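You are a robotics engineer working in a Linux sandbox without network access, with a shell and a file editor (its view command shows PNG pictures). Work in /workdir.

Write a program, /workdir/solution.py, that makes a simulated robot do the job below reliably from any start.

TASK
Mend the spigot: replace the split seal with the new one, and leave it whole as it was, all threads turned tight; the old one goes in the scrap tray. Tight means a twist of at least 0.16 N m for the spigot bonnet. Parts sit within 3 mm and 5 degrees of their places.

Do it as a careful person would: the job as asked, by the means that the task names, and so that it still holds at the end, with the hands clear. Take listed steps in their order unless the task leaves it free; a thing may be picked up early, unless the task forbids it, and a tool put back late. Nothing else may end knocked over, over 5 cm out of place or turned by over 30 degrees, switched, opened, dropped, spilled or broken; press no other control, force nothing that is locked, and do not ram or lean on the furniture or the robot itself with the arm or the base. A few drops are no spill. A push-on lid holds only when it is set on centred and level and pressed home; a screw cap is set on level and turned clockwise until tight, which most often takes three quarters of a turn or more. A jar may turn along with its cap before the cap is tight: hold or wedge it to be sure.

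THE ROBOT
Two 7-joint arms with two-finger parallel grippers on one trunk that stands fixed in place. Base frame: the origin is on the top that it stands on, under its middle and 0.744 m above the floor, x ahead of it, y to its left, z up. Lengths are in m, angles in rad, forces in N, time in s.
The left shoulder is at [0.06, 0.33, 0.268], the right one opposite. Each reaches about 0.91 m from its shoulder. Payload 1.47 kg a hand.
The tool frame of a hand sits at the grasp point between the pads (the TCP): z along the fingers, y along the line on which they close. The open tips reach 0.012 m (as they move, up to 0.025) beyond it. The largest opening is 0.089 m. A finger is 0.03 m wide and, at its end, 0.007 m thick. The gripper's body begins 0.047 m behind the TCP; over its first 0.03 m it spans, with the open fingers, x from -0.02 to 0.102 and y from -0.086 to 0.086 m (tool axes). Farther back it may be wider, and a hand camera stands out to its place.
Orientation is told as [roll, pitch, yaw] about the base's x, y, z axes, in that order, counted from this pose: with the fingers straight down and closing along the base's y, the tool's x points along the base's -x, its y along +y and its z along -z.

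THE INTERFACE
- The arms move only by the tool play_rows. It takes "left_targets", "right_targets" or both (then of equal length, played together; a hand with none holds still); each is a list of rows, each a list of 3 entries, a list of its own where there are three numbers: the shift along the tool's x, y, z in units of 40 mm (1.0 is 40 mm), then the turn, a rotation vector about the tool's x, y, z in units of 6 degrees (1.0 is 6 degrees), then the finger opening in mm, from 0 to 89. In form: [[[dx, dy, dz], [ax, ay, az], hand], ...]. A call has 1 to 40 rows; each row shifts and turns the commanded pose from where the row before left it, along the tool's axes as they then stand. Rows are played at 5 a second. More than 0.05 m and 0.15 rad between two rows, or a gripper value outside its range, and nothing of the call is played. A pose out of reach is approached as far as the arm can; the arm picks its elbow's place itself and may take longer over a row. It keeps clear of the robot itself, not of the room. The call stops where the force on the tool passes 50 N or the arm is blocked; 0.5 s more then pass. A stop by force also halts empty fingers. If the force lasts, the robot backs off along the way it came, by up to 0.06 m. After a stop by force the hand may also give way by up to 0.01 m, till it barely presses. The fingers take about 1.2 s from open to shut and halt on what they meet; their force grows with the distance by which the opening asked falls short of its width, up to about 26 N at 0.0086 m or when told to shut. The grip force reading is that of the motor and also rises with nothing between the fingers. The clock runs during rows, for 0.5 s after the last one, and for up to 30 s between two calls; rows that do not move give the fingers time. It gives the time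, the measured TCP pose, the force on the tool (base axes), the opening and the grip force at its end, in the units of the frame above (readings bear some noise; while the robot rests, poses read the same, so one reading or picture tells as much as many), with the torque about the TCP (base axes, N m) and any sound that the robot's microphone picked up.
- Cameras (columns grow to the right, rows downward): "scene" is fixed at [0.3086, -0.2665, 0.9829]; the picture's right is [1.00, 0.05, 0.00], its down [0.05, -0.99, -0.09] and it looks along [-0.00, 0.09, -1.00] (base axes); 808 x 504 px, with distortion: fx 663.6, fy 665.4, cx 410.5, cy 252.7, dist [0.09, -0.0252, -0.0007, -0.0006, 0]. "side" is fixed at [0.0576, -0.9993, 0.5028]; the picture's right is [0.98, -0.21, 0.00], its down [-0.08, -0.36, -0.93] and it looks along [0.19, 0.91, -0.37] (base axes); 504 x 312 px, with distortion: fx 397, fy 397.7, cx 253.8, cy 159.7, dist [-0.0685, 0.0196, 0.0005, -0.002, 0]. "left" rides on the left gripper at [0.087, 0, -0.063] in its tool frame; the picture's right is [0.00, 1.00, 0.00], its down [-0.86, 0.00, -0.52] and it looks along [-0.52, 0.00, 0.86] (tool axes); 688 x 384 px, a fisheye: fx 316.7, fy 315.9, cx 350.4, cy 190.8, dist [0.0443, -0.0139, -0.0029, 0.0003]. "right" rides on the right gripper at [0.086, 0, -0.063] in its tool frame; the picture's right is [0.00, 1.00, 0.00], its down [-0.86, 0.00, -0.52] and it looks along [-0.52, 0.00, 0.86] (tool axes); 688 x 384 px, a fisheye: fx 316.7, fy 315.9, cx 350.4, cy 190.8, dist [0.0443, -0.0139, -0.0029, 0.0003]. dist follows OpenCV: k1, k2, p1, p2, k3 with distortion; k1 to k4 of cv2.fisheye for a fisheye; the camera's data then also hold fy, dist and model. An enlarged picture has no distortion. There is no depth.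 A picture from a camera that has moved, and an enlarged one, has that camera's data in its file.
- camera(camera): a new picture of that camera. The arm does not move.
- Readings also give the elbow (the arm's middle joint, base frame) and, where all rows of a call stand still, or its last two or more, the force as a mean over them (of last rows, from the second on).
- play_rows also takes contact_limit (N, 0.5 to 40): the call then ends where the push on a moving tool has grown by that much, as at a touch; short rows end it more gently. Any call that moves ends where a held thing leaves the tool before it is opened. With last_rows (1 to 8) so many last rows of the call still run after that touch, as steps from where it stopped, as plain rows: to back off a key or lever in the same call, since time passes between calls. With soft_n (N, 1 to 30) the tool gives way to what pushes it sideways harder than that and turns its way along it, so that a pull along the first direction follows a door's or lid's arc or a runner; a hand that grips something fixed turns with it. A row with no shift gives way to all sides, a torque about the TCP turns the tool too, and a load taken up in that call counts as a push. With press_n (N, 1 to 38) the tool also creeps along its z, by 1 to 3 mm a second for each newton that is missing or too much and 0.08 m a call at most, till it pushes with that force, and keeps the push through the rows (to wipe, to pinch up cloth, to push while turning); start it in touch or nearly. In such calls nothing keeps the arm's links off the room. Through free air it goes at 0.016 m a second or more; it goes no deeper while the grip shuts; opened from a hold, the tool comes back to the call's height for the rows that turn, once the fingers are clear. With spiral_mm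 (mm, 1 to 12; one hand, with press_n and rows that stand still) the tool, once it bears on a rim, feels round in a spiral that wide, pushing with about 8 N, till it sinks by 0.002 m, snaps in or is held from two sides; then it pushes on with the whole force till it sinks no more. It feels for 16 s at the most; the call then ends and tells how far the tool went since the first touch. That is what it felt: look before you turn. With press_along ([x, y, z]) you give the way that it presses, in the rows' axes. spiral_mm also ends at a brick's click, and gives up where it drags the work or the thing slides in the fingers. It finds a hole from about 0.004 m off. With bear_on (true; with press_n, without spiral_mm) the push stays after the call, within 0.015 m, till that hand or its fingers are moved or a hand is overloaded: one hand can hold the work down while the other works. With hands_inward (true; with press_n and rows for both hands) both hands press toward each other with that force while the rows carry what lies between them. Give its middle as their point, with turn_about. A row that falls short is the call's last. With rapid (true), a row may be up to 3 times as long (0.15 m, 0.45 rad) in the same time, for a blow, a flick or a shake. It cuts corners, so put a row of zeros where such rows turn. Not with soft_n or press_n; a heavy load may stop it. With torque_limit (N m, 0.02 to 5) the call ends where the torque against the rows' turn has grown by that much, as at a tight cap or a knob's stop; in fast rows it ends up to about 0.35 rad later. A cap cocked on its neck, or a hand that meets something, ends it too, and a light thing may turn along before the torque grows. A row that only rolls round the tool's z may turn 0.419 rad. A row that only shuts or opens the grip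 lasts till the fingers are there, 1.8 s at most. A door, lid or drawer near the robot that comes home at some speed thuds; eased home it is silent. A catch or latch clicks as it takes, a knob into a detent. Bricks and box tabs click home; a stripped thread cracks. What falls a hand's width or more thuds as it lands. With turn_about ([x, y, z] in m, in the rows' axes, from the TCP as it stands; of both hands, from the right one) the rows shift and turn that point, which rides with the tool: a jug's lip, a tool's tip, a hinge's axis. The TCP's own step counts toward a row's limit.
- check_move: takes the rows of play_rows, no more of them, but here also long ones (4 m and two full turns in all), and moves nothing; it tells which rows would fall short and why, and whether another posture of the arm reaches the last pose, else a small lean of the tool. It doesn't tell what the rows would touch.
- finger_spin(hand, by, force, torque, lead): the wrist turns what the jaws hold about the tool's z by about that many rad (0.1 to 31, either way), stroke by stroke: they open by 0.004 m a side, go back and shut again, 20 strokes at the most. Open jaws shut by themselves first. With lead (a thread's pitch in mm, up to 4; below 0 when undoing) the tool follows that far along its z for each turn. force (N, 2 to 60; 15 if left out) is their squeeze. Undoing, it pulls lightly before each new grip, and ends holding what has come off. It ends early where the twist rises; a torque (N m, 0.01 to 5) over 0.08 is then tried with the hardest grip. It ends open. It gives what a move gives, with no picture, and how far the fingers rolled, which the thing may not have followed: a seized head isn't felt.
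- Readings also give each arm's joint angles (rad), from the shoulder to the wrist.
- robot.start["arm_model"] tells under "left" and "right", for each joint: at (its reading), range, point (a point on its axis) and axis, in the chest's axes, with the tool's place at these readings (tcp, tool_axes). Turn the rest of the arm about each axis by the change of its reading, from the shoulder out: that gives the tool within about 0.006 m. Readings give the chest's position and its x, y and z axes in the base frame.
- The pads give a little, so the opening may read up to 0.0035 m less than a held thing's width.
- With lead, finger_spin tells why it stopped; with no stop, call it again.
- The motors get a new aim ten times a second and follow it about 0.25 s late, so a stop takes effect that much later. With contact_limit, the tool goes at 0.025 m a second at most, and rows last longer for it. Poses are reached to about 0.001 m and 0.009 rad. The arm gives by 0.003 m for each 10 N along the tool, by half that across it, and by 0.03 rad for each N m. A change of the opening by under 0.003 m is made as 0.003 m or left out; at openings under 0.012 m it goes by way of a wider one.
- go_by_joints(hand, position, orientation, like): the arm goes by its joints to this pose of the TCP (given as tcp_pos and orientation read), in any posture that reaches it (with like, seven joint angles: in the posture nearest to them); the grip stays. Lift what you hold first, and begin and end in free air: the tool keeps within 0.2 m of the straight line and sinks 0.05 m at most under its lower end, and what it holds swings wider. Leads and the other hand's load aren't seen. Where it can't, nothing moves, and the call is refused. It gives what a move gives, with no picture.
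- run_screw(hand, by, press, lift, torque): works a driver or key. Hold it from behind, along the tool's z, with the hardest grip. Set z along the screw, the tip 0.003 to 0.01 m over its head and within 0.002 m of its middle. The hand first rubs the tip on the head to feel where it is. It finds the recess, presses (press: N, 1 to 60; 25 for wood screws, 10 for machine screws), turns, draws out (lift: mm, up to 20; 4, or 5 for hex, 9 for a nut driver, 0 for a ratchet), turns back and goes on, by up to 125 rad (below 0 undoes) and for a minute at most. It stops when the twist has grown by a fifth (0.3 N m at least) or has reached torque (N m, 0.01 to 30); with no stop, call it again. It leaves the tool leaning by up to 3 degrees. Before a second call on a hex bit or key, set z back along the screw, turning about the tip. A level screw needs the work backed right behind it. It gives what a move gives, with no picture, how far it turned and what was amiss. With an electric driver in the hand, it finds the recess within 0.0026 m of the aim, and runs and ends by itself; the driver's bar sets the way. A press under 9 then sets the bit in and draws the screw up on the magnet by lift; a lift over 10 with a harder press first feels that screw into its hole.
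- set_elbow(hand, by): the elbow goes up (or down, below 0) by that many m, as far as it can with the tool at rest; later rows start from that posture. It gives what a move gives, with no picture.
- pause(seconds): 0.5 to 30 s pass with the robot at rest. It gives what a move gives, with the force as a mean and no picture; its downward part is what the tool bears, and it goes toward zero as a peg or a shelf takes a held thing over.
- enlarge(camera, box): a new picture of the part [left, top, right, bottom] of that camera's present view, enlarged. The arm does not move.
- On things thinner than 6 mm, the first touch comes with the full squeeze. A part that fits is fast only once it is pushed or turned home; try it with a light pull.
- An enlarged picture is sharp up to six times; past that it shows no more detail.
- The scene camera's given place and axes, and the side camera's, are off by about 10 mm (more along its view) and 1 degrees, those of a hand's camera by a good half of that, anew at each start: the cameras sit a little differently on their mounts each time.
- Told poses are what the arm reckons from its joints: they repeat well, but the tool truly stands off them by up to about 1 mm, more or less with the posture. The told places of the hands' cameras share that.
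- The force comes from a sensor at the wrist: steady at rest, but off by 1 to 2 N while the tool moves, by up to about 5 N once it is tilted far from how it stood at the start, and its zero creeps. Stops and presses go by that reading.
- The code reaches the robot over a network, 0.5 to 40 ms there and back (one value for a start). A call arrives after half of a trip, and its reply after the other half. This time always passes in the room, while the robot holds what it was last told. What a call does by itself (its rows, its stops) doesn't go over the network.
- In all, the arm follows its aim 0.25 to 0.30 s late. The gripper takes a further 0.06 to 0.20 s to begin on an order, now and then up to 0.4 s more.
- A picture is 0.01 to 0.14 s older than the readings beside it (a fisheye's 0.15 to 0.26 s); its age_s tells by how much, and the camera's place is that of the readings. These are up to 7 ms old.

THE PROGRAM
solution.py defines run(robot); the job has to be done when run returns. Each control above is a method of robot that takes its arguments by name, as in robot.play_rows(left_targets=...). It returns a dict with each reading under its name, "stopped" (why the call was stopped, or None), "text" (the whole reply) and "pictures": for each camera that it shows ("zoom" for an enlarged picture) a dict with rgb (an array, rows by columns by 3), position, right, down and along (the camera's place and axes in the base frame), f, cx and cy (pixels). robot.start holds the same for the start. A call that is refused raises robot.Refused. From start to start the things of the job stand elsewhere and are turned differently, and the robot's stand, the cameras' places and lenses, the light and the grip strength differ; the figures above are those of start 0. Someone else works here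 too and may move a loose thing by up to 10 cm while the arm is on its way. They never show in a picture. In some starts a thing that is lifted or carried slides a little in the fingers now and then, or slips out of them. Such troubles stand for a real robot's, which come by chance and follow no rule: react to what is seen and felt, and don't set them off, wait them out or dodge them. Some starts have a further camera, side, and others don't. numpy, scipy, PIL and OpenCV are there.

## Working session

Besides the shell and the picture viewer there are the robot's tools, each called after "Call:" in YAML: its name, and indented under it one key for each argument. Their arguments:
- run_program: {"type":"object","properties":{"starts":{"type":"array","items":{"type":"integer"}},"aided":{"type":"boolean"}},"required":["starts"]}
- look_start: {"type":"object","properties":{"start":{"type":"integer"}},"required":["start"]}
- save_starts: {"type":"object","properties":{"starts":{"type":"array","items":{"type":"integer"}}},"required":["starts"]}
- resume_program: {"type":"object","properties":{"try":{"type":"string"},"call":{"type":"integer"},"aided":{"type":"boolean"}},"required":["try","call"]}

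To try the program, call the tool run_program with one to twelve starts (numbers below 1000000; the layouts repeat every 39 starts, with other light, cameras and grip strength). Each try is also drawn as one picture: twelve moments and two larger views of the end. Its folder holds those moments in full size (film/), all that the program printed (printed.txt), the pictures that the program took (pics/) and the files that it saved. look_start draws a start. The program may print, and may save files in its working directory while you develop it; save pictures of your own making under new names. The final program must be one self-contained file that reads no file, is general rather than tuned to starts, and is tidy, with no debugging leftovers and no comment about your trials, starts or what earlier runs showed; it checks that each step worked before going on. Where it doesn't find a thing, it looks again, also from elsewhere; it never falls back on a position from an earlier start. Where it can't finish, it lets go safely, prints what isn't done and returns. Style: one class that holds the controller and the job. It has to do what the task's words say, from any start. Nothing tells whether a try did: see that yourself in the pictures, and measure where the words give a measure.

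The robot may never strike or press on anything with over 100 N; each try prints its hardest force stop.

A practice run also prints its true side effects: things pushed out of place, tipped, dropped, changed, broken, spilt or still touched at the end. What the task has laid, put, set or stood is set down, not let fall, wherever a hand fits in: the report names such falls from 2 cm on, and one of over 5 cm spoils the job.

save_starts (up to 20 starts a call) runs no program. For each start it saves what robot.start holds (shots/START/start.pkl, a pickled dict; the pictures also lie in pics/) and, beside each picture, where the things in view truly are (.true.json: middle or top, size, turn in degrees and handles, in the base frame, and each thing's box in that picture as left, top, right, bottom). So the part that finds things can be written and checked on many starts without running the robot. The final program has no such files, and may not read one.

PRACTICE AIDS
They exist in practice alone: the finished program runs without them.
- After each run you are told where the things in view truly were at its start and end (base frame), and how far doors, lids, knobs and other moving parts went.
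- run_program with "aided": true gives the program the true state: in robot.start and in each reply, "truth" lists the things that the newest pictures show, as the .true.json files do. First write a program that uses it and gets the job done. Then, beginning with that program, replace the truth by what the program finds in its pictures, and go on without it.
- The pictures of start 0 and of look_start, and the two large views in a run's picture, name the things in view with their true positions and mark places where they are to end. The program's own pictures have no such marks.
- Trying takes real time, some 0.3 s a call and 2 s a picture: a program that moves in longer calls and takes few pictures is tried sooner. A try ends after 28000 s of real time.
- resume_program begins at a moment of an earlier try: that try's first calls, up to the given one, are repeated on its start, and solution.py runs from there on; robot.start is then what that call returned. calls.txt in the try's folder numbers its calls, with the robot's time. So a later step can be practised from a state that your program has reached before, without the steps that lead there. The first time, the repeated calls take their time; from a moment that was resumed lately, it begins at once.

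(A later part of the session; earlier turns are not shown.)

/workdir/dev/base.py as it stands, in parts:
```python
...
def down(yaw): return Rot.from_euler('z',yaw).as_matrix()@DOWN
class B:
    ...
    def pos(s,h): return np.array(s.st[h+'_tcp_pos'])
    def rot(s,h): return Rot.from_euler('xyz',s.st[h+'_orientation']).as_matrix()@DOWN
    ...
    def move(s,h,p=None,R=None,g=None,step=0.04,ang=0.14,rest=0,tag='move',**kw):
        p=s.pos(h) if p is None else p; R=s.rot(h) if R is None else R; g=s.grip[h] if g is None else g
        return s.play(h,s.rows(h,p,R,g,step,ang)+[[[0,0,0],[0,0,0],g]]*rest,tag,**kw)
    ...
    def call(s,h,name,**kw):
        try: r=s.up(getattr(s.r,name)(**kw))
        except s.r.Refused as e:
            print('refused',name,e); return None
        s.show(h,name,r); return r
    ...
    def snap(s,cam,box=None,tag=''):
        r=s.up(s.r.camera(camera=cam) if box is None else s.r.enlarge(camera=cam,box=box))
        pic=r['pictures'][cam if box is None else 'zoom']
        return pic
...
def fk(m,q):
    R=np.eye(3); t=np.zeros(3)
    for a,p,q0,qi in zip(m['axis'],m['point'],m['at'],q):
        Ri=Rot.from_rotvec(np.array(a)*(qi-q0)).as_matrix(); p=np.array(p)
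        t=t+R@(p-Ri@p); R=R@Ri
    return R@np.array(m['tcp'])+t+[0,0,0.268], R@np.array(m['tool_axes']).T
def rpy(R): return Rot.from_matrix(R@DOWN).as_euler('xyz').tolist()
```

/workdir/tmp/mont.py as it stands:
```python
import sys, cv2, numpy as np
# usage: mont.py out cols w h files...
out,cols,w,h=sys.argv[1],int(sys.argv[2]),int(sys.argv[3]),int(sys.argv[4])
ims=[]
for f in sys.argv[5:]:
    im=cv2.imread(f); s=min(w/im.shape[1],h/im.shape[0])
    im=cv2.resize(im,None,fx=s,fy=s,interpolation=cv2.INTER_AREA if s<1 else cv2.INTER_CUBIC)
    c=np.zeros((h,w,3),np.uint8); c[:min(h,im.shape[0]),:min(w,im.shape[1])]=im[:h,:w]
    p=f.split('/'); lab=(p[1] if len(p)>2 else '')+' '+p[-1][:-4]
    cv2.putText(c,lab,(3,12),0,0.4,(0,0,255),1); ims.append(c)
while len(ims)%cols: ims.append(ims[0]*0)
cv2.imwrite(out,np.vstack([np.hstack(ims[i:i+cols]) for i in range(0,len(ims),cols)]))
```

Call:
run_program:
  starts: [3]

```text
start 3: the program ran to its end; ended at 23 s after 142 calls; force stops 0; side effects: none; picture: runs/012_start3/film.png
truly, at the start (base frame, m): new seal middle [0.18, -0.458, 0.015], turned -168.0 degrees; spigot bonnet middle [0.216, -0.295, 0.096], turned -92.0 degrees; scrap tray top [0.181, -0.127, -0.003], turned 124.0 degrees; portion ring middle [0.395, -0.011, 0.0], turned -92.0 degrees; pump head middle [0.267, 0.054, 0.008], turned -2.0 degrees; collar nut middle [0.368, 0.07, 0.005], turned -92.0 degrees; leaflet middle [0.46, -0.267, 0.126], turned -93.0 degrees; pump plunger middle [0.468, 0.072, 0.045], turned -92.0 degrees; scrap tray middle [0.181, -0.127, 0.004], turned -56.0 degrees; syrup server middle [0.382, 0.2, 0.043], turned -92.0 degrees
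truly, at the end (base frame, m): new seal middle [0.18, -0.458, 0.015], turned -168.0 degrees; spigot bonnet middle [0.216, -0.295, 0.096], turned -92.0 degrees; scrap tray top [0.181, -0.127, -0.003], turned 124.0 degrees; leaflet middle [0.46, -0.267, 0.126], turned -93.0 degrees; pump cylinder middle [0.466, 0.327, 0.044], turned -92.0 degrees; syrup server middle [0.382, 0.2, 0.043], turned -92.0 degrees; server lid middle [0.327, 0.367, 0.008], turned -92.0 degrees; valve ball middle [0.257, 0.224, 0.006], turned -92.0 degrees; pump spring middle [0.458, 0.403, 0.015], turned -92.0 degrees; valve ball middle [0.256, 0.184, 0.006], turned -92.0 degrees; scrap tray middle [0.181, -0.127, 0.004], turned -56.0 degrees; ball rest middle [0.257, 0.204, -0.003], turned -92.0 degrees
0the robot's body", "90: 0.152the robot's body", "-90: 0.152the robot's body", "30: 0.116the robot's body", "-30: 0.116the robot's body"]
12 0.16 ["180: 0.176the robot's body", "90: 0.146the robot's body", "-90: 0.146the robot's body", "30: 0.128the robot's body", "-30: 0.128the robot's body"]
55 0.05 ["180: 0.170the robot's body", "90: 0.146the robot's body", "-90: 0.146the robot's body", '30: 0.320at the shoulder)', '-30: 0.320at the shoulder)']
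55 0.098 ["180: 0.170the robot's body", "90: 0.146the robot's body", "-90: 0.146the robot's body", '30: 0.320at the shoulder)', '-30: 0.320at the shoulder)']
55 0.16 ["180: 0.176the robot's body", "90: 0.146the robot's body", "-90: 0.146the robot's body", "30: 0.128the robot's body", '-30: 0.320at the shoulder)']
[ 0.38686853 -0.29410696  0.3493995 ] [0.1403137019337095, -0.00039379511449988414, -0.018384803841057784]
[go_by_joints] t=22.8 p=[0.3404, -0.3299, 0.3601] o=[0.001, 0.0, -0.002] F=[-0.4, -0.1, -0.1] T=[0.02, -0.05, 0.0] gap=0.0888 gf=0.0 j7=-0.094 stop=None 
[-0.513, -0.171, 0.431, 1.829, -3.07, -1.47, -0.094]
-45 0.05 ["180: 0.176the robot's body", "90: 0.158the robot's body", "-90: 0.158the robot's body", '30: 0.320at the shoulder)', '-30: 0.320at the shoulder)']
-45 0.098 ["180: 0.164the robot's body", "90: 0.158the robot's body", "-90: 0.158the robot's body", '30: 0.320at the shoulder)', "-30: 0.116the robot's body"]
-45 0.16 ["180: 0.194the robot's body", "90: 0.164the robot's body", "-90: 0.164the robot's body", '30: 0.320at the shoulder)', "-30: 0.116the robot's body"]
12 0.05 ["180: 0.176the robot's body", "90: 0.158the robot's body", "-90: 0.152the robot's body", "30: 0.164the robot's body", "-30: 0.122the robot's body"]
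12 0.098 ["180: 0.164the robot's body", "90: 0.158the robot's body", "-90: 0.152the robot's body", "30: 0.158the robot's body", "-30: 0.116the robot's body"]
12 0.16 ["180: 0.224the robot's body", "90: 0.164the robot's body", "-90: 0.164the robot's body", "30: 0.158the robot's body", "-30: 0.140the robot's body"]
55 0.05 ["180: 0.170the robot's body", "90: 0.152the robot's body", "-90: 0.146the robot's body", "30: 0.170the robot's body", "-30: 0.176the robot's body"]
55 0.098 ["180: 0.164the robot's body", "90: 0.146the robot's body", "-90: 0.152the robot's body", "30: 0.164the robot's body", "-30: 0.134the robot's body"]
55 0.16 ["180: 0.224the robot's body", "90: 0.164the robot's body", "-90: 0.164the robot's body", "30: 0.176the robot's body", "-30: 0.194the robot's body"]
```

```bash
cd /workdir; cut -c1-200 runs/012_start3/printed.txt | head -26 | sed "s/'//g"; python3 tmp/mont.py tmp/a.png 4 400 250 runs/012_start3/film/*.png
```

```text
[move] t=3.2 p=[0.3499, 0.299, 0.4199] o=[0.005, -0.002, -0.003] F=[-0.3, 0.0, 0.1] T=[0.0, -0.05, 0.0] gap=0.0888 gf=0.1 j7=-2.758 stop=None 
[move] t=6.2 p=[0.2988, -0.5506, 0.3602] o=[0.0, 0.0, 0.0] F=[-0.1, -0.1, -0.1] T=[0.01, -0.01, 0.0] gap=0.0888 gf=0.0 j7=2.185 stop=None 
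[move] t=7.9 p=[0.3602, -0.3296, 0.3595] o=[-0.004, 0.002, 0.0] F=[0.0, -0.2, 0.0] T=[0.03, -0.01, 0.01] gap=0.0888 gf=0.0 j7=2.583 stop=None 
[-1.086, -0.855, 0.644, 2.162, 0.471, 1.707, 2.583]
-45 0.05 ["180: 0.194the robots body", 90: 0.320at the shoulder), -90: 0.164at the shoulder), 30: 0.164at the shoulder), -30: 0.164at the shoulder)]
-45 0.098 ["180: 0.176the robots body", 90: 0.320at the shoulder), "-90: 0.152the robots body", 30: 0.134at the shoulder), -30: 0.134at the shoulder)]
-45 0.16 ["180: 0.170the robots body", 90: 0.320at the shoulder), "-90: 0.140the robots body", "30: 0.122the robots body", -30: ok]
12 0.05 ["180: 0.200the robots body", 90: 0.320at the shoulder), -90: 0.164at the shoulder), 30: 0.320at the shoulder), -30: 0.164at the shoulder)]
12 0.098 ["180: 0.176the robots body", 90: 0.320at the shoulder), "-90: 0.152the robots body", 30: 0.320at the shoulder), -30: 0.134at the shoulder)]
12 0.16 ["180: 0.170the robots body", 90: 0.320at the shoulder), "-90: 0.140the robots body", 30: 0.320at the shoulder), -30: ok]
55 0.05 ["180: 0.212the robots body", "90: 0.320the robots body", "-90: 0.200the robots body", "30: 0.320the robots body", -30: 0.320at the shoulder)]
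55 0.098 ["180: 0.182the robots body", "90: 0.320the robots body", "-90: 0.176the robots body", "30: 0.320the robots body", -30: 0.320at the shoulder)]
55 0.16 ["180: 0.176the robots body", "90: 0.320the robots body", "-90: 0.140the robots body", 30: 0.320at the shoulder), "-30: 0.320the robots body"]
[ 0.38686789 -0.36592686  0.34940503] [-0.14029093006817528, -0.00038672145851315065, 0.018397122167782914]
[go_by_joints] t=15.0 p=[0.3405, -0.3295, 0.3597] o=[-0.004, -0.002, -0.002] F=[-0.2, 0.0, 0.1] T=[0.01, -0.03, 0.0] gap=0.0888 gf=0.1 j7=0.105 stop=None 
[0.532, -0.173, -0.442, 1.831, 3.065, -1.468, 0.105]
-45 0.05 ["180: 0.176the robots body", "90: 0.152the robots body", "-90: 0.152the robots body", "30: 0.122the robots body", "-30: 0.122the robots body"]
-45 0.098 ["180: 0.170the robots body", "90: 0.152the robots body", "-90: 0.152the robots body", 30: ok, "-30: 0.116the robots body"]
-45 0.16 ["180: 0.176the robots body", "90: 0.146the robots body", "-90: 0.146the robots body", "30: 0.122the robots body", "-30: 0.128the robots body"]
12 0.05 ["180: 0.176the robots body", "90: 0.152the robots body", "-90: 0.152the robots body", "30: 0.122the robots body", "-30: 0.122the robots body"]
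12 0.098 ["180: 0.170the robots body", "90: 0.152the robots body", "-90: 0.152the robots body", "30: 0.116the robots body", "-30: 0.116the robots body"]
12 0.16 ["180: 0.176the robots body", "90: 0.146the robots body", "-90: 0.146the robots body", "30: 0.128the robots body", "-30: 0.128the robots body"]
55 0.05 ["180: 0.170the robots body", "90: 0.146the robots body", "-90: 0.146the robots body", 30: 0.320at the shoulder), -30: 0.320at the shoulder)]
55 0.098 ["180: 0.170the robots body", "90: 0.146the robots body", "-90: 0.146the robots body", 30: 0.320at the shoulder), -30: 0.320at the shoulder)]
55 0.16 ["180: 0.176the robots body", "90: 0.146the robots body", "-90: 0.146the robots body", "30: 0.128the robots body", -30: 0.320at the shoulder)]
[ 0.38686853 -0.29410696  0.3493995 ] [0.1403137019337095, -0.00039379511449988414, -0.018384803841057784]
```

View /workdir/tmp/a.png

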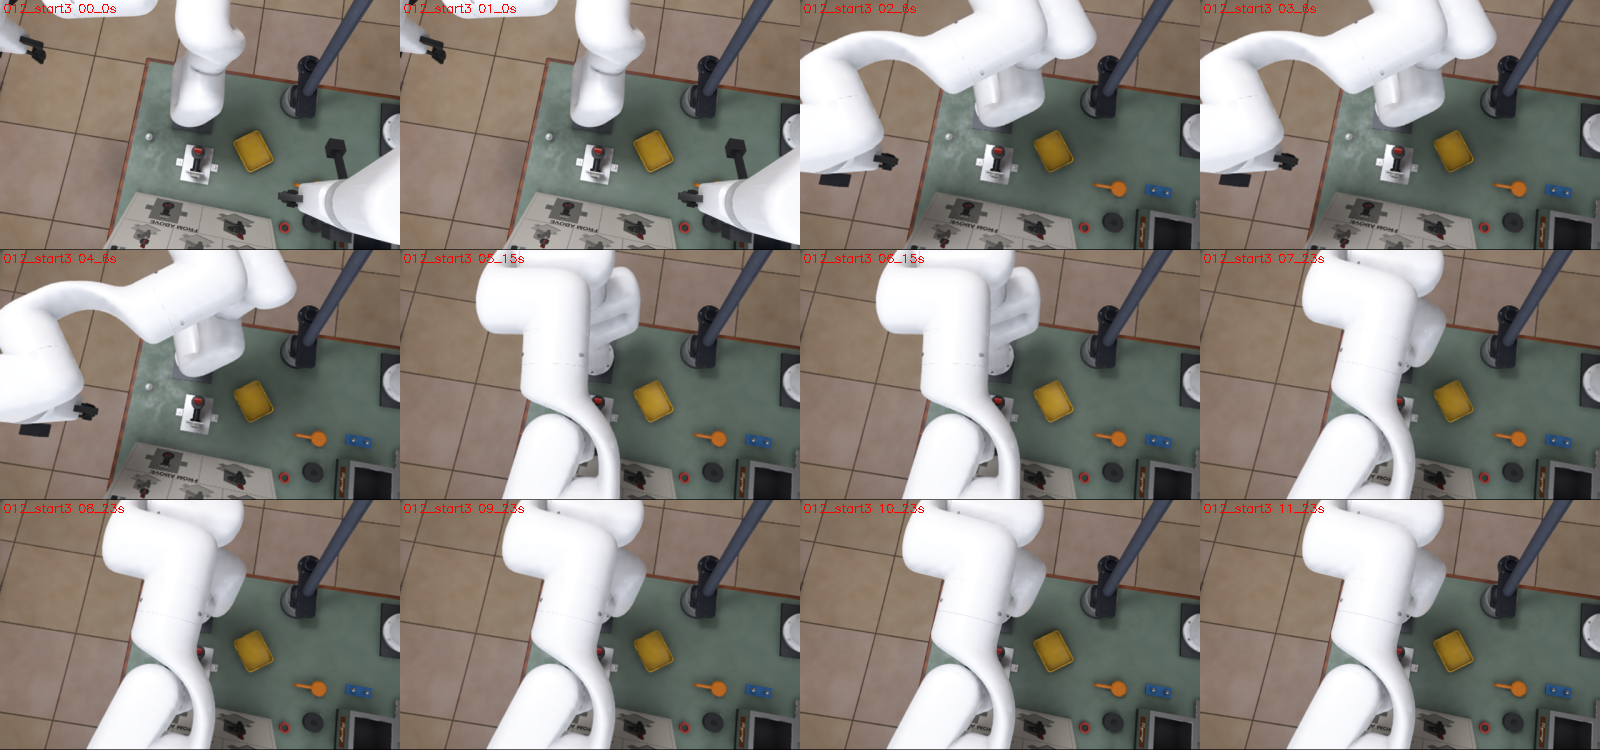

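```bash
cd /workdir; cat > dev/e1.py <<'E'
def run(robot):
    b=B(robot); M=robot.start['arm_model']
    c=np.array(b.truth['spigot bonnet']['centre']); Z=b.truth['new seal']['foot_top_z'][0]
    h='left' if c[1]>-0.3 else 'right'
    if h=='left':
        q=[1.6,-0.2,-3.0,1.3,0,1.64,1.3]; p,R=fk(M['right'],q)
        b.call('right','go_by_joints',hand='right',position=p.tolist(),orientation=rpy(R),like=q)
    base=np.array([0.06,0.33 if h=='left' else -0.33]); az=np.arctan2(*(c[:2]-base)[::-1])
    D=[]
    def shot(tag,boxes):
        b.call(h,'pause',seconds=0.5)
        for box in boxes:
            pic=b.snap(h,box)
            D.append(dict(tag=tag,pic=pic,p=b.pos(h),R=b.rot(h),gap=b.st[h+'_finger_gap'],box=box,truth=dict(b.truth),h=h))
    sg=-1 if h=='left' else -1
    for tau,lean,dz,g in [(-130,0,0.26,89),(-120,0,0.085,89),(-80,-25,0.10,60),(-40,0,0.085,40),(0,0,0.26,89),(0,15,0.09,30),(45,0,0.085,12),(90,-35,0.10,60),(120,0,0.085,0),(155,-30,0.10,89)]:
        R=down(az+np.pi+np.radians(tau))@Rot.from_euler('y',lean,degrees=True).as_matrix()
        b.move(h,np.r_[b.pos(h)[:2],max(0.22,b.pos(h)[2])])
        b.move(h,c-R[:,2]*dz+[0,0,0.02],R,g); b.move(h,c-R[:,2]*dz,R,g,rest=2)
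        shot('spigot',[None,[170,20,530,380]])
    q=np.array(b.truth['new seal']['centre'])
    for tau,dz,g in [(90,0.12,30),(30,0.07,30)]:
        R=down(az+np.pi+np.radians(tau))
        b.move(h,np.r_[b.pos(h)[:2],0.2],R)
        b.move(h,np.r_[q[:2],0.2],R,g); b.move(h,q+[0,0,dz],R,g,rest=2)
        shot('seal',[None,[220,60,480,320]])
    pickle.dump(D,open('data.pkl','wb'))
E
(cat dev/base.py; cat dev/e1.py) > solution.py
```

```text
(no output)
```

Call:
run_program:
  starts: [22,32,11]
  aided: true

```text
start 22: the program ran to its end; ended at 65 s after 73 calls; force stops 0; side effects: none; picture: runs/013_start22/film.png
truly, at the start (base frame, m): new seal middle [0.203, -0.098, 0.016], turned 17.0 degrees; spigot bonnet middle [0.26, -0.17, 0.098], turned -86.0 degrees; scrap tray top [0.177, -0.01, -0.001], turned 83.0 degrees; leaflet middle [0.555, -0.125, 0.127], turned -85.0 degrees; portion ring middle [0.41, 0.131, 0.002], turned -86.0 degrees; pump plunger middle [0.474, 0.221, 0.047], turned -86.0 degrees; scrap tray middle [0.177, -0.01, 0.006], turned -97.0 degrees; collar nut middle [0.374, 0.209, 0.006], turned -86.0 degrees
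truly, at the end (base frame, m): new seal middle [0.203, -0.098, 0.016], turned 17.0 degrees; spigot bonnet middle [0.26, -0.17, 0.098], turned -86.0 degrees; scrap tray top [0.177, -0.01, -0.001], turned 83.0 degrees; scrap tray middle [0.177, -0.01, 0.006], turned -97.0 degrees; pump head middle [0.276, 0.182, 0.01], turned 4.0 degrees; portion ring middle [0.41, 0.131, 0.002], turned -86.0 degrees; leaflet middle [0.555, -0.125, 0.127], turned -85.0 degrees; collar nut middle [0.374, 0.209, 0.006], turned -86.0 degrees; valve ball middle [0.252, 0.31, 0.008], turned -86.0 degrees; pump plunger middle [0.474, 0.221, 0.047], turned -86.0 degrees; ball rest middle [0.251, 0.33, -0.001], turned -86.0 degrees
7=0.991 stop=None 
[pause] t=42.2 p=[0.3131, -0.1481, 0.1798] o=[-0.005, -0.613, -2.759] F=[0.1, -0.6, -0.1] T=[0.06, 0.02, -0.04] gap=0.0601 gf=0.2 j7=0.991 stop=None 
[move] t=43.3 p=[0.3139, -0.1483, 0.2202] o=[-0.005, -0.613, -2.757] F=[-0.3, -0.4, 0.0] T=[0.03, -0.03, -0.02] gap=0.0601 gf=0.0 j7=1.042 stop=None 
[move] t=45.2 p=[0.2599, -0.1701, 0.2037] o=[0.006, -0.002, -2.237] F=[-0.2, -0.2, 0.2] T=[0.03, -0.02, 0.0] gap=0.0 gf=21.5 j7=2.08 stop=None 
[move] t=46.4 p=[0.2598, -0.1698, 0.1824] o=[-0.002, 0.002, -2.239] F=[0.1, -0.2, 0.1] T=[0.02, 0.02, 0.0] gap=0.0 gf=20.7 j7=2.079 stop=None 
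[pause] t=47.4 p=[0.2598, -0.1698, 0.1825] o=[-0.002, 0.002, -2.239] F=[0.1, -0.3, 0.1] T=[0.03, 0.02, 0.0] gap=0.0 gf=20.9 j7=2.079 stop=None 
[move] t=48.2 p=[0.2596, -0.1691, 0.2199] o=[-0.002, 0.002, -2.239] F=[-0.1, 0.1, -0.3] T=[-0.01, 0.0, 0.0] gap=0.0 gf=21.1 j7=2.082 stop=None 
[move] t=50.0 p=[0.2628, -0.12, 0.205] o=[-0.009, -0.525, -1.62] F=[-0.1, -0.3, -0.2] T=[0.03, 0.0, 0.0] gap=0.0889 gf=0.0 j7=2.135 stop=None 
[move] t=51.2 p=[0.2626, -0.1205, 0.1846] o=[0.002, -0.522, -1.627] F=[0.0, -0.2, 0.0] T=[0.03, 0.0, 0.0] gap=0.0889 gf=0.1 j7=2.08 stop=None 
[pause] t=52.2 p=[0.2627, -0.1205, 0.1848] o=[0.002, -0.522, -1.627] F=[0.2, -0.4, 0.0] T=[0.04, 0.02, -0.01] gap=0.0889 gf=0.0 j7=2.08 stop=None 
[move] t=54.6 p=[0.2634, -0.1213, 0.2003] o=[0.004, 0.003, -2.766] F=[-0.3, -0.2, 0.1] T=[0.01, -0.04, 0.0] gap=0.0889 gf=0.1 j7=1.524 stop=None 
[move] t=56.4 p=[0.2029, -0.0989, 0.1998] o=[-0.005, 0.003, -2.759] F=[-0.1, 0.0, 0.0] T=[-0.01, -0.02, -0.01] gap=0.0296 gf=0.0 j7=1.635 stop=None 
[move] t=57.8 p=[0.2029, -0.097, 0.1353] o=[0.002, -0.003, -2.759] F=[0.2, -0.3, 0.2] T=[0.03, 0.04, 0.0] gap=0.0296 gf=0.0 j7=1.627 stop=None 
[pause] t=58.8 p=[0.2029, -0.0971, 0.1355] o=[0.002, -0.003, -2.759] F=[0.0, -0.4, 0.2] T=[0.04, 0.0, 0.0] gap=0.0296 gf=0.1 j7=1.627 stop=None 
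[move] t=61.2 p=[0.2029, -0.0977, 0.2004] o=[0.005, 0.002, 2.477] F=[-0.1, -0.3, -0.1] T=[0.04, -0.01, -0.01] gap=0.0296 gf=0.1 j7=0.578 stop=None 
[move] t=62.8 p=[0.2026, -0.0968, 0.1998] o=[-0.007, -0.002, 2.47] F=[-0.2, -0.1, 0.1] T=[0.0, -0.03, 0.0] gap=0.0296 gf=0.1 j7=0.579 stop=None 
[move] t=64.4 p=[0.2027, -0.0982, 0.086] o=[0.003, -0.004, 2.478] F=[-0.1, -0.3, 0.0] T=[0.03, -0.01, -0.01] gap=0.0296 gf=0.1 j7=0.593 stop=None 
[pause] t=65.4 p=[0.2027, -0.0982, 0.0861] o=[0.003, -0.004, 2.478] F=[-0.1, -0.2, 0.2] T=[0.02, -0.01, -0.01] gap=0.0296 gf=0.0 j7=0.593 stop=None

start 32: the program ran to its end; ended at 60 s after 72 calls; force stops 0; side effects: none; picture: runs/013_start32/film.png
truly, at the start (base frame, m): new seal middle [0.558, -0.582, 0.019], turned -75.0 degrees; spigot bonnet middle [0.441, -0.46, 0.101], turned -52.0 degrees; scrap tray top [0.395, -0.304, 0.001], turned 125.0 degrees; pump plunger middle [0.396, -0.017, 0.049], turned -52.0 degrees; leaflet middle [0.475, 0.205, 0.13], turned -52.0 degrees; portion ring middle [0.394, -0.127, 0.004], turned -52.0 degrees; collar nut middle [0.321, -0.083, 0.009], turned -52.0 degrees; syrup server middle [0.248, 0.026, 0.047], turned -52.0 degrees; scrap tray middle [0.395, -0.304, 0.008], turned -55.0 degrees; leaflet middle [0.63, -0.257, 0.13], turned -52.0 degrees; pump head middle [0.255, -0.16, 0.012], turned 38.0 degrees; pump cylinder middle [0.23, 0.177, 0.048], turned -52.0 degrees; valve ball middle [0.162, -0.068, 0.01], turned -52.0 degrees; ball rest middle [0.15, -0.052, 0.001], turned -52.0 degrees; valve ball middle [0.138, -0.036, 0.01], turned -52.0 degrees
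truly, at the end (base frame, m): new seal middle [0.558, -0.582, 0.019], turned -75.0 degrees; spigot bonnet middle [0.441, -0.46, 0.101], turned -52.0 degrees; scrap tray top [0.395, -0.304, 0.001], turned 125.0 degrees; pump plunger middle [0.396, -0.017, 0.049], turned -52.0 degrees; leaflet middle [0.475, 0.205, 0.13], turned -52.0 degrees; leaflet middle [0.63, -0.257, 0.13], turned -52.0 degrees; scrap tray middle [0.395, -0.304, 0.008], turned -55.0 degrees; portion ring middle [0.394, -0.127, 0.004], turned -52.0 degrees; collar nut middle [0.321, -0.083, 0.009], turned -52.0 degrees; syrup server middle [0.248, 0.026, 0.047], turned -52.0 degrees; pump head middle [0.255, -0.16, 0.012], turned 38.0 degrees; pump cylinder middle [0.23, 0.177, 0.048], turned -52.0 degrees; valve ball middle [0.162, -0.068, 0.01], turned -52.0 degrees; ball rest middle [0.15, -0.052, 0.001], turned -52.0 degrees; valve ball middle [0.138, -0.036, 0.01], turned -52.0 degrees
0.0 j7=-0.855 stop=None 
[pause] t=38.3 p=[0.459, -0.4056, 0.1821] o=[0.003, -0.609, -1.899] F=[0.5, -1.6, 0.3] T=[0.22, 0.07, -0.1] gap=0.0595 gf=0.0 j7=-0.855 stop=None 
[move] t=39.2 p=[0.4591, -0.4056, 0.2205] o=[0.003, -0.607, -1.897] F=[0.5, -1.6, 0.3] T=[0.21, 0.06, -0.11] gap=0.0595 gf=0.0 j7=-0.922 stop=None 
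[move] t=40.9 p=[0.4418, -0.46, 0.2053] o=[0.0, 0.0, -1.384] F=[0.3, 0.0, 0.0] T=[0.0, 0.04, -0.01] gap=0.0 gf=22.4 j7=-2.098 stop=None 
[move] t=42.1 p=[0.4399, -0.4603, 0.1866] o=[-0.003, 0.002, -1.375] F=[0.2, 0.1, 0.0] T=[-0.01, 0.03, -0.01] gap=0.0 gf=22.1 j7=-2.107 stop=None 
[pause] t=43.1 p=[0.4399, -0.4602, 0.1866] o=[-0.003, 0.002, -1.375] F=[0.1, 0.0, 0.0] T=[0.0, 0.02, -0.01] gap=0.0 gf=23.3 j7=-2.107 stop=None 
[move] t=44.0 p=[0.4399, -0.4596, 0.2199] o=[-0.002, 0.002, -1.375] F=[0.3, 0.1, 0.0] T=[-0.02, 0.03, -0.01] gap=0.0 gf=23.0 j7=-2.107 stop=None 
[move] t=45.7 p=[0.4057, -0.4251, 0.2076] o=[-0.004, -0.523, -0.759] F=[0.2, -1.1, 0.6] T=[0.17, 0.06, 0.03] gap=0.0883 gf=0.1 j7=-2.299 stop=None 
[move] t=46.9 p=[0.4042, -0.4261, 0.1874] o=[-0.002, -0.52, -0.763] F=[0.2, -1.2, 0.3] T=[0.17, 0.03, 0.04] gap=0.0883 gf=0.1 j7=-2.264 stop=None 
[pause] t=47.9 p=[0.4043, -0.4261, 0.1876] o=[-0.002, -0.52, -0.763] F=[0.2, -1.2, 0.3] T=[0.17, 0.04, 0.04] gap=0.0883 gf=0.1 j7=-2.264 stop=None 
[move] t=50.4 p=[0.4044, -0.4263, 0.1999] o=[0.008, 0.002, -1.901] F=[0.1, 0.0, -0.2] T=[0.01, 0.01, 0.0] gap=0.0883 gf=0.1 j7=-1.588 stop=None 
[move] t=52.3 p=[0.5572, -0.5825, 0.1987] o=[-0.002, 0.002, -1.899] F=[0.0, 0.1, -0.1] T=[-0.02, 0.0, -0.01] gap=0.0305 gf=0.1 j7=-1.686 stop=None 
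[move] t=53.6 p=[0.5578, -0.582, 0.1397] o=[0.0, 0.0, -1.899] F=[0.1, 0.1, 0.0] T=[-0.02, 0.01, -0.01] gap=0.0305 gf=0.0 j7=-1.677 stop=None 
[pause] t=54.6 p=[0.558, -0.582, 0.14] o=[0.0, 0.0, -1.899] F=[0.1, 0.1, 0.0] T=[-0.02, 0.01, 0.0] gap=0.0305 gf=0.2 j7=-1.677 stop=None 
[move] t=56.9 p=[0.5588, -0.5815, 0.1995] o=[0.002, 0.002, -2.953] F=[0.2, 0.1, -0.3] T=[-0.02, 0.03, -0.01] gap=0.0305 gf=0.0 j7=-0.661 stop=None 
[move] t=57.7 p=[0.5581, -0.5821, 0.2005] o=[0.004, -0.007, -2.943] F=[0.3, -0.1, -0.1] T=[0.01, 0.05, -0.01] gap=0.0305 gf=0.2 j7=-0.668 stop=None 
[move] t=59.2 p=[0.5576, -0.5814, 0.0886] o=[-0.004, 0.003, -2.943] F=[0.2, 0.0, -0.2] T=[0.0, 0.03, 0.0] gap=0.0305 gf=0.0 j7=-0.682 stop=None 
[pause] t=60.2 p=[0.5576, -0.5814, 0.0887] o=[-0.004, 0.003, -2.943] F=[0.3, 0.0, -0.2] T=[-0.01, 0.04, 0.0] gap=0.0305 gf=0.1 j7=-0.682 stop=None

start 11: the program ran to its end; ended at 64 s after 73 calls; force stops 0; side effects: none; picture: runs/013_start11/film.png
truly, at the start (base frame, m): new seal middle [0.221, -0.031, 0.017], turned 26.0 degrees; spigot bonnet middle [0.244, -0.142, 0.099], turned -79.0 degrees; scrap tray top [0.305, -0.259, 0.0], turned 15.0 degrees; leaflet middle [0.526, -0.062, 0.128], turned -91.0 degrees; scrap tray middle [0.305, -0.259, 0.007], turned -165.0 degrees; portion ring middle [0.353, 0.176, 0.003], turned -79.0 degrees
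truly, at the end (base frame, m): new seal middle [0.221, -0.031, 0.017], turned 26.0 degrees; spigot bonnet middle [0.244, -0.142, 0.099], turned -79.0 degrees; scrap tray top [0.305, -0.259, 0.0], turned 15.0 degrees; scrap tray middle [0.305, -0.259, 0.007], turned -165.0 degrees; portion ring middle [0.353, 0.176, 0.003], turned -79.0 degrees; pump head middle [0.213, 0.21, 0.011], turned 11.0 degrees; leaflet middle [0.526, -0.062, 0.128], turned -91.0 degrees; collar nut middle [0.308, 0.249, 0.007], turned -79.0 degrees; pump plunger middle [0.405, 0.274, 0.048], turned -79.0 degrees; valve ball middle [0.173, 0.334, 0.009], turned -79.0 degrees; ball rest middle [0.169, 0.354, 0.0], turned -79.0 degrees; valve ball middle [0.165, 0.373, 0.009], turned -79.0 degrees; syrup server middle [0.292, 0.378, 0.046], turned -79.0 degrees
 gap=0.0601 gf=0.1 j7=0.972 stop=None 
[pause] t=42.9 p=[0.2975, -0.1209, 0.1803] o=[-0.002, -0.613, -2.763] F=[-0.3, -0.1, 0.7] T=[0.05, -0.14, -0.01] gap=0.0601 gf=0.1 j7=0.972 stop=None 
[move] t=43.8 p=[0.2969, -0.1207, 0.2201] o=[-0.002, -0.613, -2.761] F=[-0.4, 0.0, 1.2] T=[0.04, -0.18, 0.01] gap=0.0601 gf=0.1 j7=1.023 stop=None 
[move] t=45.5 p=[0.2449, -0.1418, 0.2046] o=[0.002, -0.005, -2.248] F=[0.0, 0.2, -0.2] T=[-0.04, 0.0, 0.0] gap=0.0 gf=17.6 j7=2.098 stop=None 
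[move] t=46.7 p=[0.2428, -0.1417, 0.1836] o=[0.0, 0.007, -2.25] F=[0.0, 0.4, -0.5] T=[-0.08, 0.0, -0.01] gap=0.0 gf=17.1 j7=2.112 stop=None 
[pause] t=47.8 p=[0.2428, -0.1417, 0.1838] o=[0.0, 0.007, -2.25] F=[0.0, 0.4, -0.4] T=[-0.07, 0.01, 0.0] gap=0.0 gf=17.3 j7=2.112 stop=None 
[move] t=48.6 p=[0.2429, -0.1415, 0.2193] o=[0.002, 0.005, -2.25] F=[-0.4, 0.8, -0.7] T=[-0.13, -0.06, 0.0] gap=0.0 gf=18.0 j7=2.108 stop=None 
[move] t=50.4 p=[0.2474, -0.0924, 0.2064] o=[-0.004, -0.525, -1.632] F=[-0.4, -0.8, -0.5] T=[0.08, -0.1, 0.03] gap=0.0884 gf=0.0 j7=2.112 stop=None 
[move] t=51.6 p=[0.2481, -0.0921, 0.185] o=[-0.003, -0.524, -1.633] F=[-0.1, -0.2, -0.8] T=[-0.02, -0.05, 0.01] gap=0.0884 gf=0.0 j7=2.047 stop=None 
[pause] t=52.7 p=[0.2481, -0.0922, 0.1852] o=[-0.003, -0.524, -1.633] F=[-0.1, -0.3, -0.7] T=[0.01, -0.05, 0.01] gap=0.0884 gf=0.0 j7=2.047 stop=None 
[move] t=55.1 p=[0.2472, -0.0927, 0.1996] o=[0.0, 0.005, -2.775] F=[-0.2, 0.6, -0.3] T=[-0.11, -0.03, -0.01] gap=0.0884 gf=0.1 j7=1.527 stop=None 
[move] t=56.1 p=[0.2203, -0.0307, 0.2004] o=[0.005, 0.0, -2.766] F=[0.5, 0.2, -0.4] T=[-0.03, 0.08, 0.0] gap=0.0337 gf=1.5 j7=1.531 stop=None 
[move] t=57.5 p=[0.2211, -0.0302, 0.1372] o=[-0.005, 0.002, -2.766] F=[0.3, 0.7, -0.4] T=[-0.11, 0.05, 0.0] gap=0.03 gf=0.0 j7=1.529 stop=None 
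[pause] t=58.6 p=[0.2212, -0.0303, 0.1373] o=[-0.005, 0.002, -2.766] F=[0.4, 0.7, -0.6] T=[-0.1, 0.07, 0.0] gap=0.03 gf=0.0 j7=1.529 stop=None 
[move] t=60.8 p=[0.2214, -0.0309, 0.1992] o=[0.002, 0.0, 2.461] F=[0.4, 0.3, -0.4] T=[-0.05, 0.07, 0.0] gap=0.03 gf=0.0 j7=0.478 stop=None 
[move] t=61.6 p=[0.2215, -0.0308, 0.2003] o=[0.0, -0.002, 2.464] F=[0.4, 0.4, -0.5] T=[-0.06, 0.07, 0.0] gap=0.03 gf=0.0 j7=0.48 stop=None 
[move] t=63.2 p=[0.2204, -0.0306, 0.087] o=[0.0, -0.002, 2.464] F=[-0.1, 0.4, -0.2] T=[-0.06, -0.02, 0.0] gap=0.03 gf=0.1 j7=0.473 stop=None 
[pause] t=64.2 p=[0.2204, -0.0307, 0.0871] o=[0.0, -0.002, 2.464] F=[0.0, 0.4, -0.1] T=[-0.06, -0.01, 0.0] gap=0.03 gf=0.0 j7=0.473 stop=None
```

```bash
cd /workdir && ls && ls dev tmp runs && ls runs/013_start22 runs/013_start22/* | head -60 && cat dev/base.py && cat dev/e1.py
```

```text
dev
pics
runs
shots
solution.py
start0
tmp
dev:
base.py
e1.py
layouts.py

runs:
003_start0
004_start33
005_start33
006_start33
007_start33
008_start8
009_start8
010_start33
011_start33
012_start3
013_start11
013_start22
013_start32

tmp:
a.png
b.png
mont.py
sheet.py
sheet0.png
sheet1.png
sheet2.png
sheet3.png
sheet4.png
sheet5.png
sheet6.png
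v.sh
runs/013_start22/calls.txt
runs/013_start22/data.pkl
runs/013_start22/film.png
runs/013_start22/printed.txt
runs/013_start22/solution.py

runs/013_start22:
calls.txt
data.pkl
film
film.png
pics
printed.txt
solution.py

runs/013_start22/film:
00_0s.png
01_5s.png
02_11s.png
03_17s.png
04_23s.png
05_29s.png
06_40s.png
07_45s.png
08_51s.png
09_56s.png
10_63s.png
11_65s.png

runs/013_start22/pics:
000_left.json
000_left.png
000_right.json
000_right.png
000_scene.json
000_scene.png
000_side.json
000_side.png
007_left.json
007_left.png
008_zoom.json
008_zoom.png
014_left.json
014_left.png
015_zoom.json
015_zoom.png
021_left.json
021_left.png
022_zoom.json
022_zoom.png
028_left.json
028_left.png
029_zoom.json
029_zoom.png
034_left.json
034_left.png
035_zoom.json
035_zoom.png
041_left.json
041_left.png
import numpy as np, cv2, pickle, json
from scipy.spatial.transform import Rotation as Rot
DOWN=np.diag([-1.,1.,-1.])
def down(yaw): return Rot.from_euler('z',yaw).as_matrix()@DOWN
class B:
    def __init__(s,robot):
        s.r=robot; s.st=dict(robot.start); s.truth={}; s.up(robot.start)
        s.grip={h:min(89,round(s.st[h+'_finger_gap']*1000)) if s.st[h+'_grasp_force']<5 else 0 for h in('left','right')}
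        s.shots=[]
    def up(s,r):
        for k,v in r.items():
            if k not in('pictures',): s.st[k]=v
        for t in r.get('truth') or []: s.truth[t['name']]=t
        return r
    def pos(s,h): return np.array(s.st[h+'_tcp_pos'])
    def rot(s,h): return Rot.from_euler('xyz',s.st[h+'_orientation']).as_matrix()@DOWN
    def show(s,h,tag='',r=None):
        st=s.st
        extra=''
        if r is not None:
            extra=' | '.join(l for l in r['text'].split('\n') if not l.startswith(('left_','right_','chest','t:')) and 'joints allow' not in l)
        print(f"[{tag}] t={st['t']} p={st[h+'_tcp_pos']} o={st[h+'_orientation']} F={st[h+'_ft_force']} T={st[h+'_torque']} gap={st[h+'_finger_gap']} gf={st[h+'_grasp_force']} j7={st[h+'_joint angles'][6]} stop={st.get('stopped')} {extra}")
    def rows(s,h,p,R,g,step=0.04,ang=0.14,p0=None,R0=None):
        ang=ang if ang>1 else min(ang,0.14)
        p0=s.pos(h) if p0 is None else p0; R0=s.rot(h) if R0 is None else R0
        rv=Rot.from_matrix(R0.T@R).as_rotvec(); d=np.asarray(p)-p0
        n=max(1,int(np.ceil(max(np.linalg.norm(d)/step,np.linalg.norm(rv)/ang))))
        out=[]
        for i in range(n):
            Ri=R0@Rot.from_rotvec(rv*i/n).as_matrix()
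            out.append([(Ri.T@d/n/0.04).tolist(),(np.degrees(rv/n)/6).tolist(),g])
        return out
    def play(s,h,rows,tag='',**kw):
        for i in range(0,len(rows),40):
            r=s.up(s.r.play_rows(**{h+'_targets':rows[i:i+40]},**kw))
            s.grip[h]=rows[-1][2]
            if r['stopped']: break
        s.show(h,tag,r)
        return r
    def move(s,h,p=None,R=None,g=None,step=0.04,ang=0.14,rest=0,tag='move',**kw):
        p=s.pos(h) if p is None else p; R=s.rot(h) if R is None else R; g=s.grip[h] if g is None else g
        return s.play(h,s.rows(h,p,R,g,step,ang)+[[[0,0,0],[0,0,0],g]]*rest,tag,**kw)
    def hand(s,h,g,n=3,**kw): return s.play(h,[[[0,0,0],[0,0,0],g]]*n,'hand',**kw)
    def call(s,h,name,**kw):
        try: r=s.up(getattr(s.r,name)(**kw))
        except s.r.Refused as e:
            print('refused',name,e); return None
        s.show(h,name,r); return r
    def check(s,h,poses,g):
        p0,R0=s.pos(h),s.rot(h); rows=[]
        for p,R in poses:
            rows+=s.rows(h,p,R,g,9,9,p0,R0); p0,R0=np.array(p),R
        return s.r.check_move(**{h+'_targets':rows})['text']
    def snap(s,cam,box=None,tag=''):
        r=s.up(s.r.camera(camera=cam) if box is None else s.r.enlarge(camera=cam,box=box))
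        pic=r['pictures'][cam if box is None else 'zoom']
        return pic
    def tr(s,*names):
        for n in names:
            t=s.truth.get(n)
            if t: print('   TRUE',n,t.get('centre',t.get('top')),t['size'],t['yaw'],t.get('tilt'),t.get('foot_top_z'))
def fk(m,q):
    R=np.eye(3); t=np.zeros(3)
    for a,p,q0,qi in zip(m['axis'],m['point'],m['at'],q):
        Ri=Rot.from_rotvec(np.array(a)*(qi-q0)).as_matrix(); p=np.array(p)
        t=t+R@(p-Ri@p); R=R@Ri
    return R@np.array(m['tcp'])+t+[0,0,0.268], R@np.array(m['tool_axes']).T
def rpy(R): return Rot.from_matrix(R@DOWN).as_euler('xyz').tolist()
def run(robot):
    b=B(robot); M=robot.start['arm_model']
    c=np.array(b.truth['spigot bonnet']['centre']); Z=b.truth['new seal']['foot_top_z'][0]
    h='left' if c[1]>-0.3 else 'right'
    if h=='left':
        q=[1.6,-0.2,-3.0,1.3,0,1.64,1.3]; p,R=fk(M['right'],q)
        b.call('right','go_by_joints',hand='right',position=p.tolist(),orientation=rpy(R),like=q)
    base=np.array([0.06,0.33 if h=='left' else -0.33]); az=np.arctan2(*(c[:2]-base)[::-1])
    D=[]
    def shot(tag,boxes):
        b.call(h,'pause',seconds=0.5)
        for box in boxes:
            pic=b.snap(h,box)
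            D.append(dict(tag=tag,pic=pic,p=b.pos(h),R=b.rot(h),gap=b.st[h+'_finger_gap'],box=box,truth=dict(b.truth),h=h))
    sg=-1 if h=='left' else -1
    for tau,lean,dz,g in [(-130,0,0.26,89),(-120,0,0.085,89),(-80,-25,0.10,60),(-40,0,0.085,40),(0,0,0.26,89),(0,15,0.09,30),(45,0,0.085,12),(90,-35,0.10,60),(120,0,0.085,0),(155,-30,0.10,89)]:
        R=down(az+np.pi+np.radians(tau))@Rot.from_euler('y',lean,degrees=True).as_matrix()
        b.move(h,np.r_[b.pos(h)[:2],max(0.22,b.pos(h)[2])])
        b.move(h,c-R[:,2]*dz+[0,0,0.02],R,g); b.move(h,c-R[:,2]*dz,R,g,rest=2)
        shot('spigot',[None,[170,20,530,380]])
    q=np.array(b.truth['new seal']['centre'])
    for tau,dz,g in [(90,0.12,30),(30,0.07,30)]:
        R=down(az+np.pi+np.radians(tau))
        b.move(h,np.r_[b.pos(h)[:2],0.2],R)
        b.move(h,np.r_[q[:2],0.2],R,g); b.move(h,q+[0,0,dz],R,g,rest=2)
        shot('seal',[None,[220,60,480,320]])
    pickle.dump(D,open('data.pkl','wb'))
```

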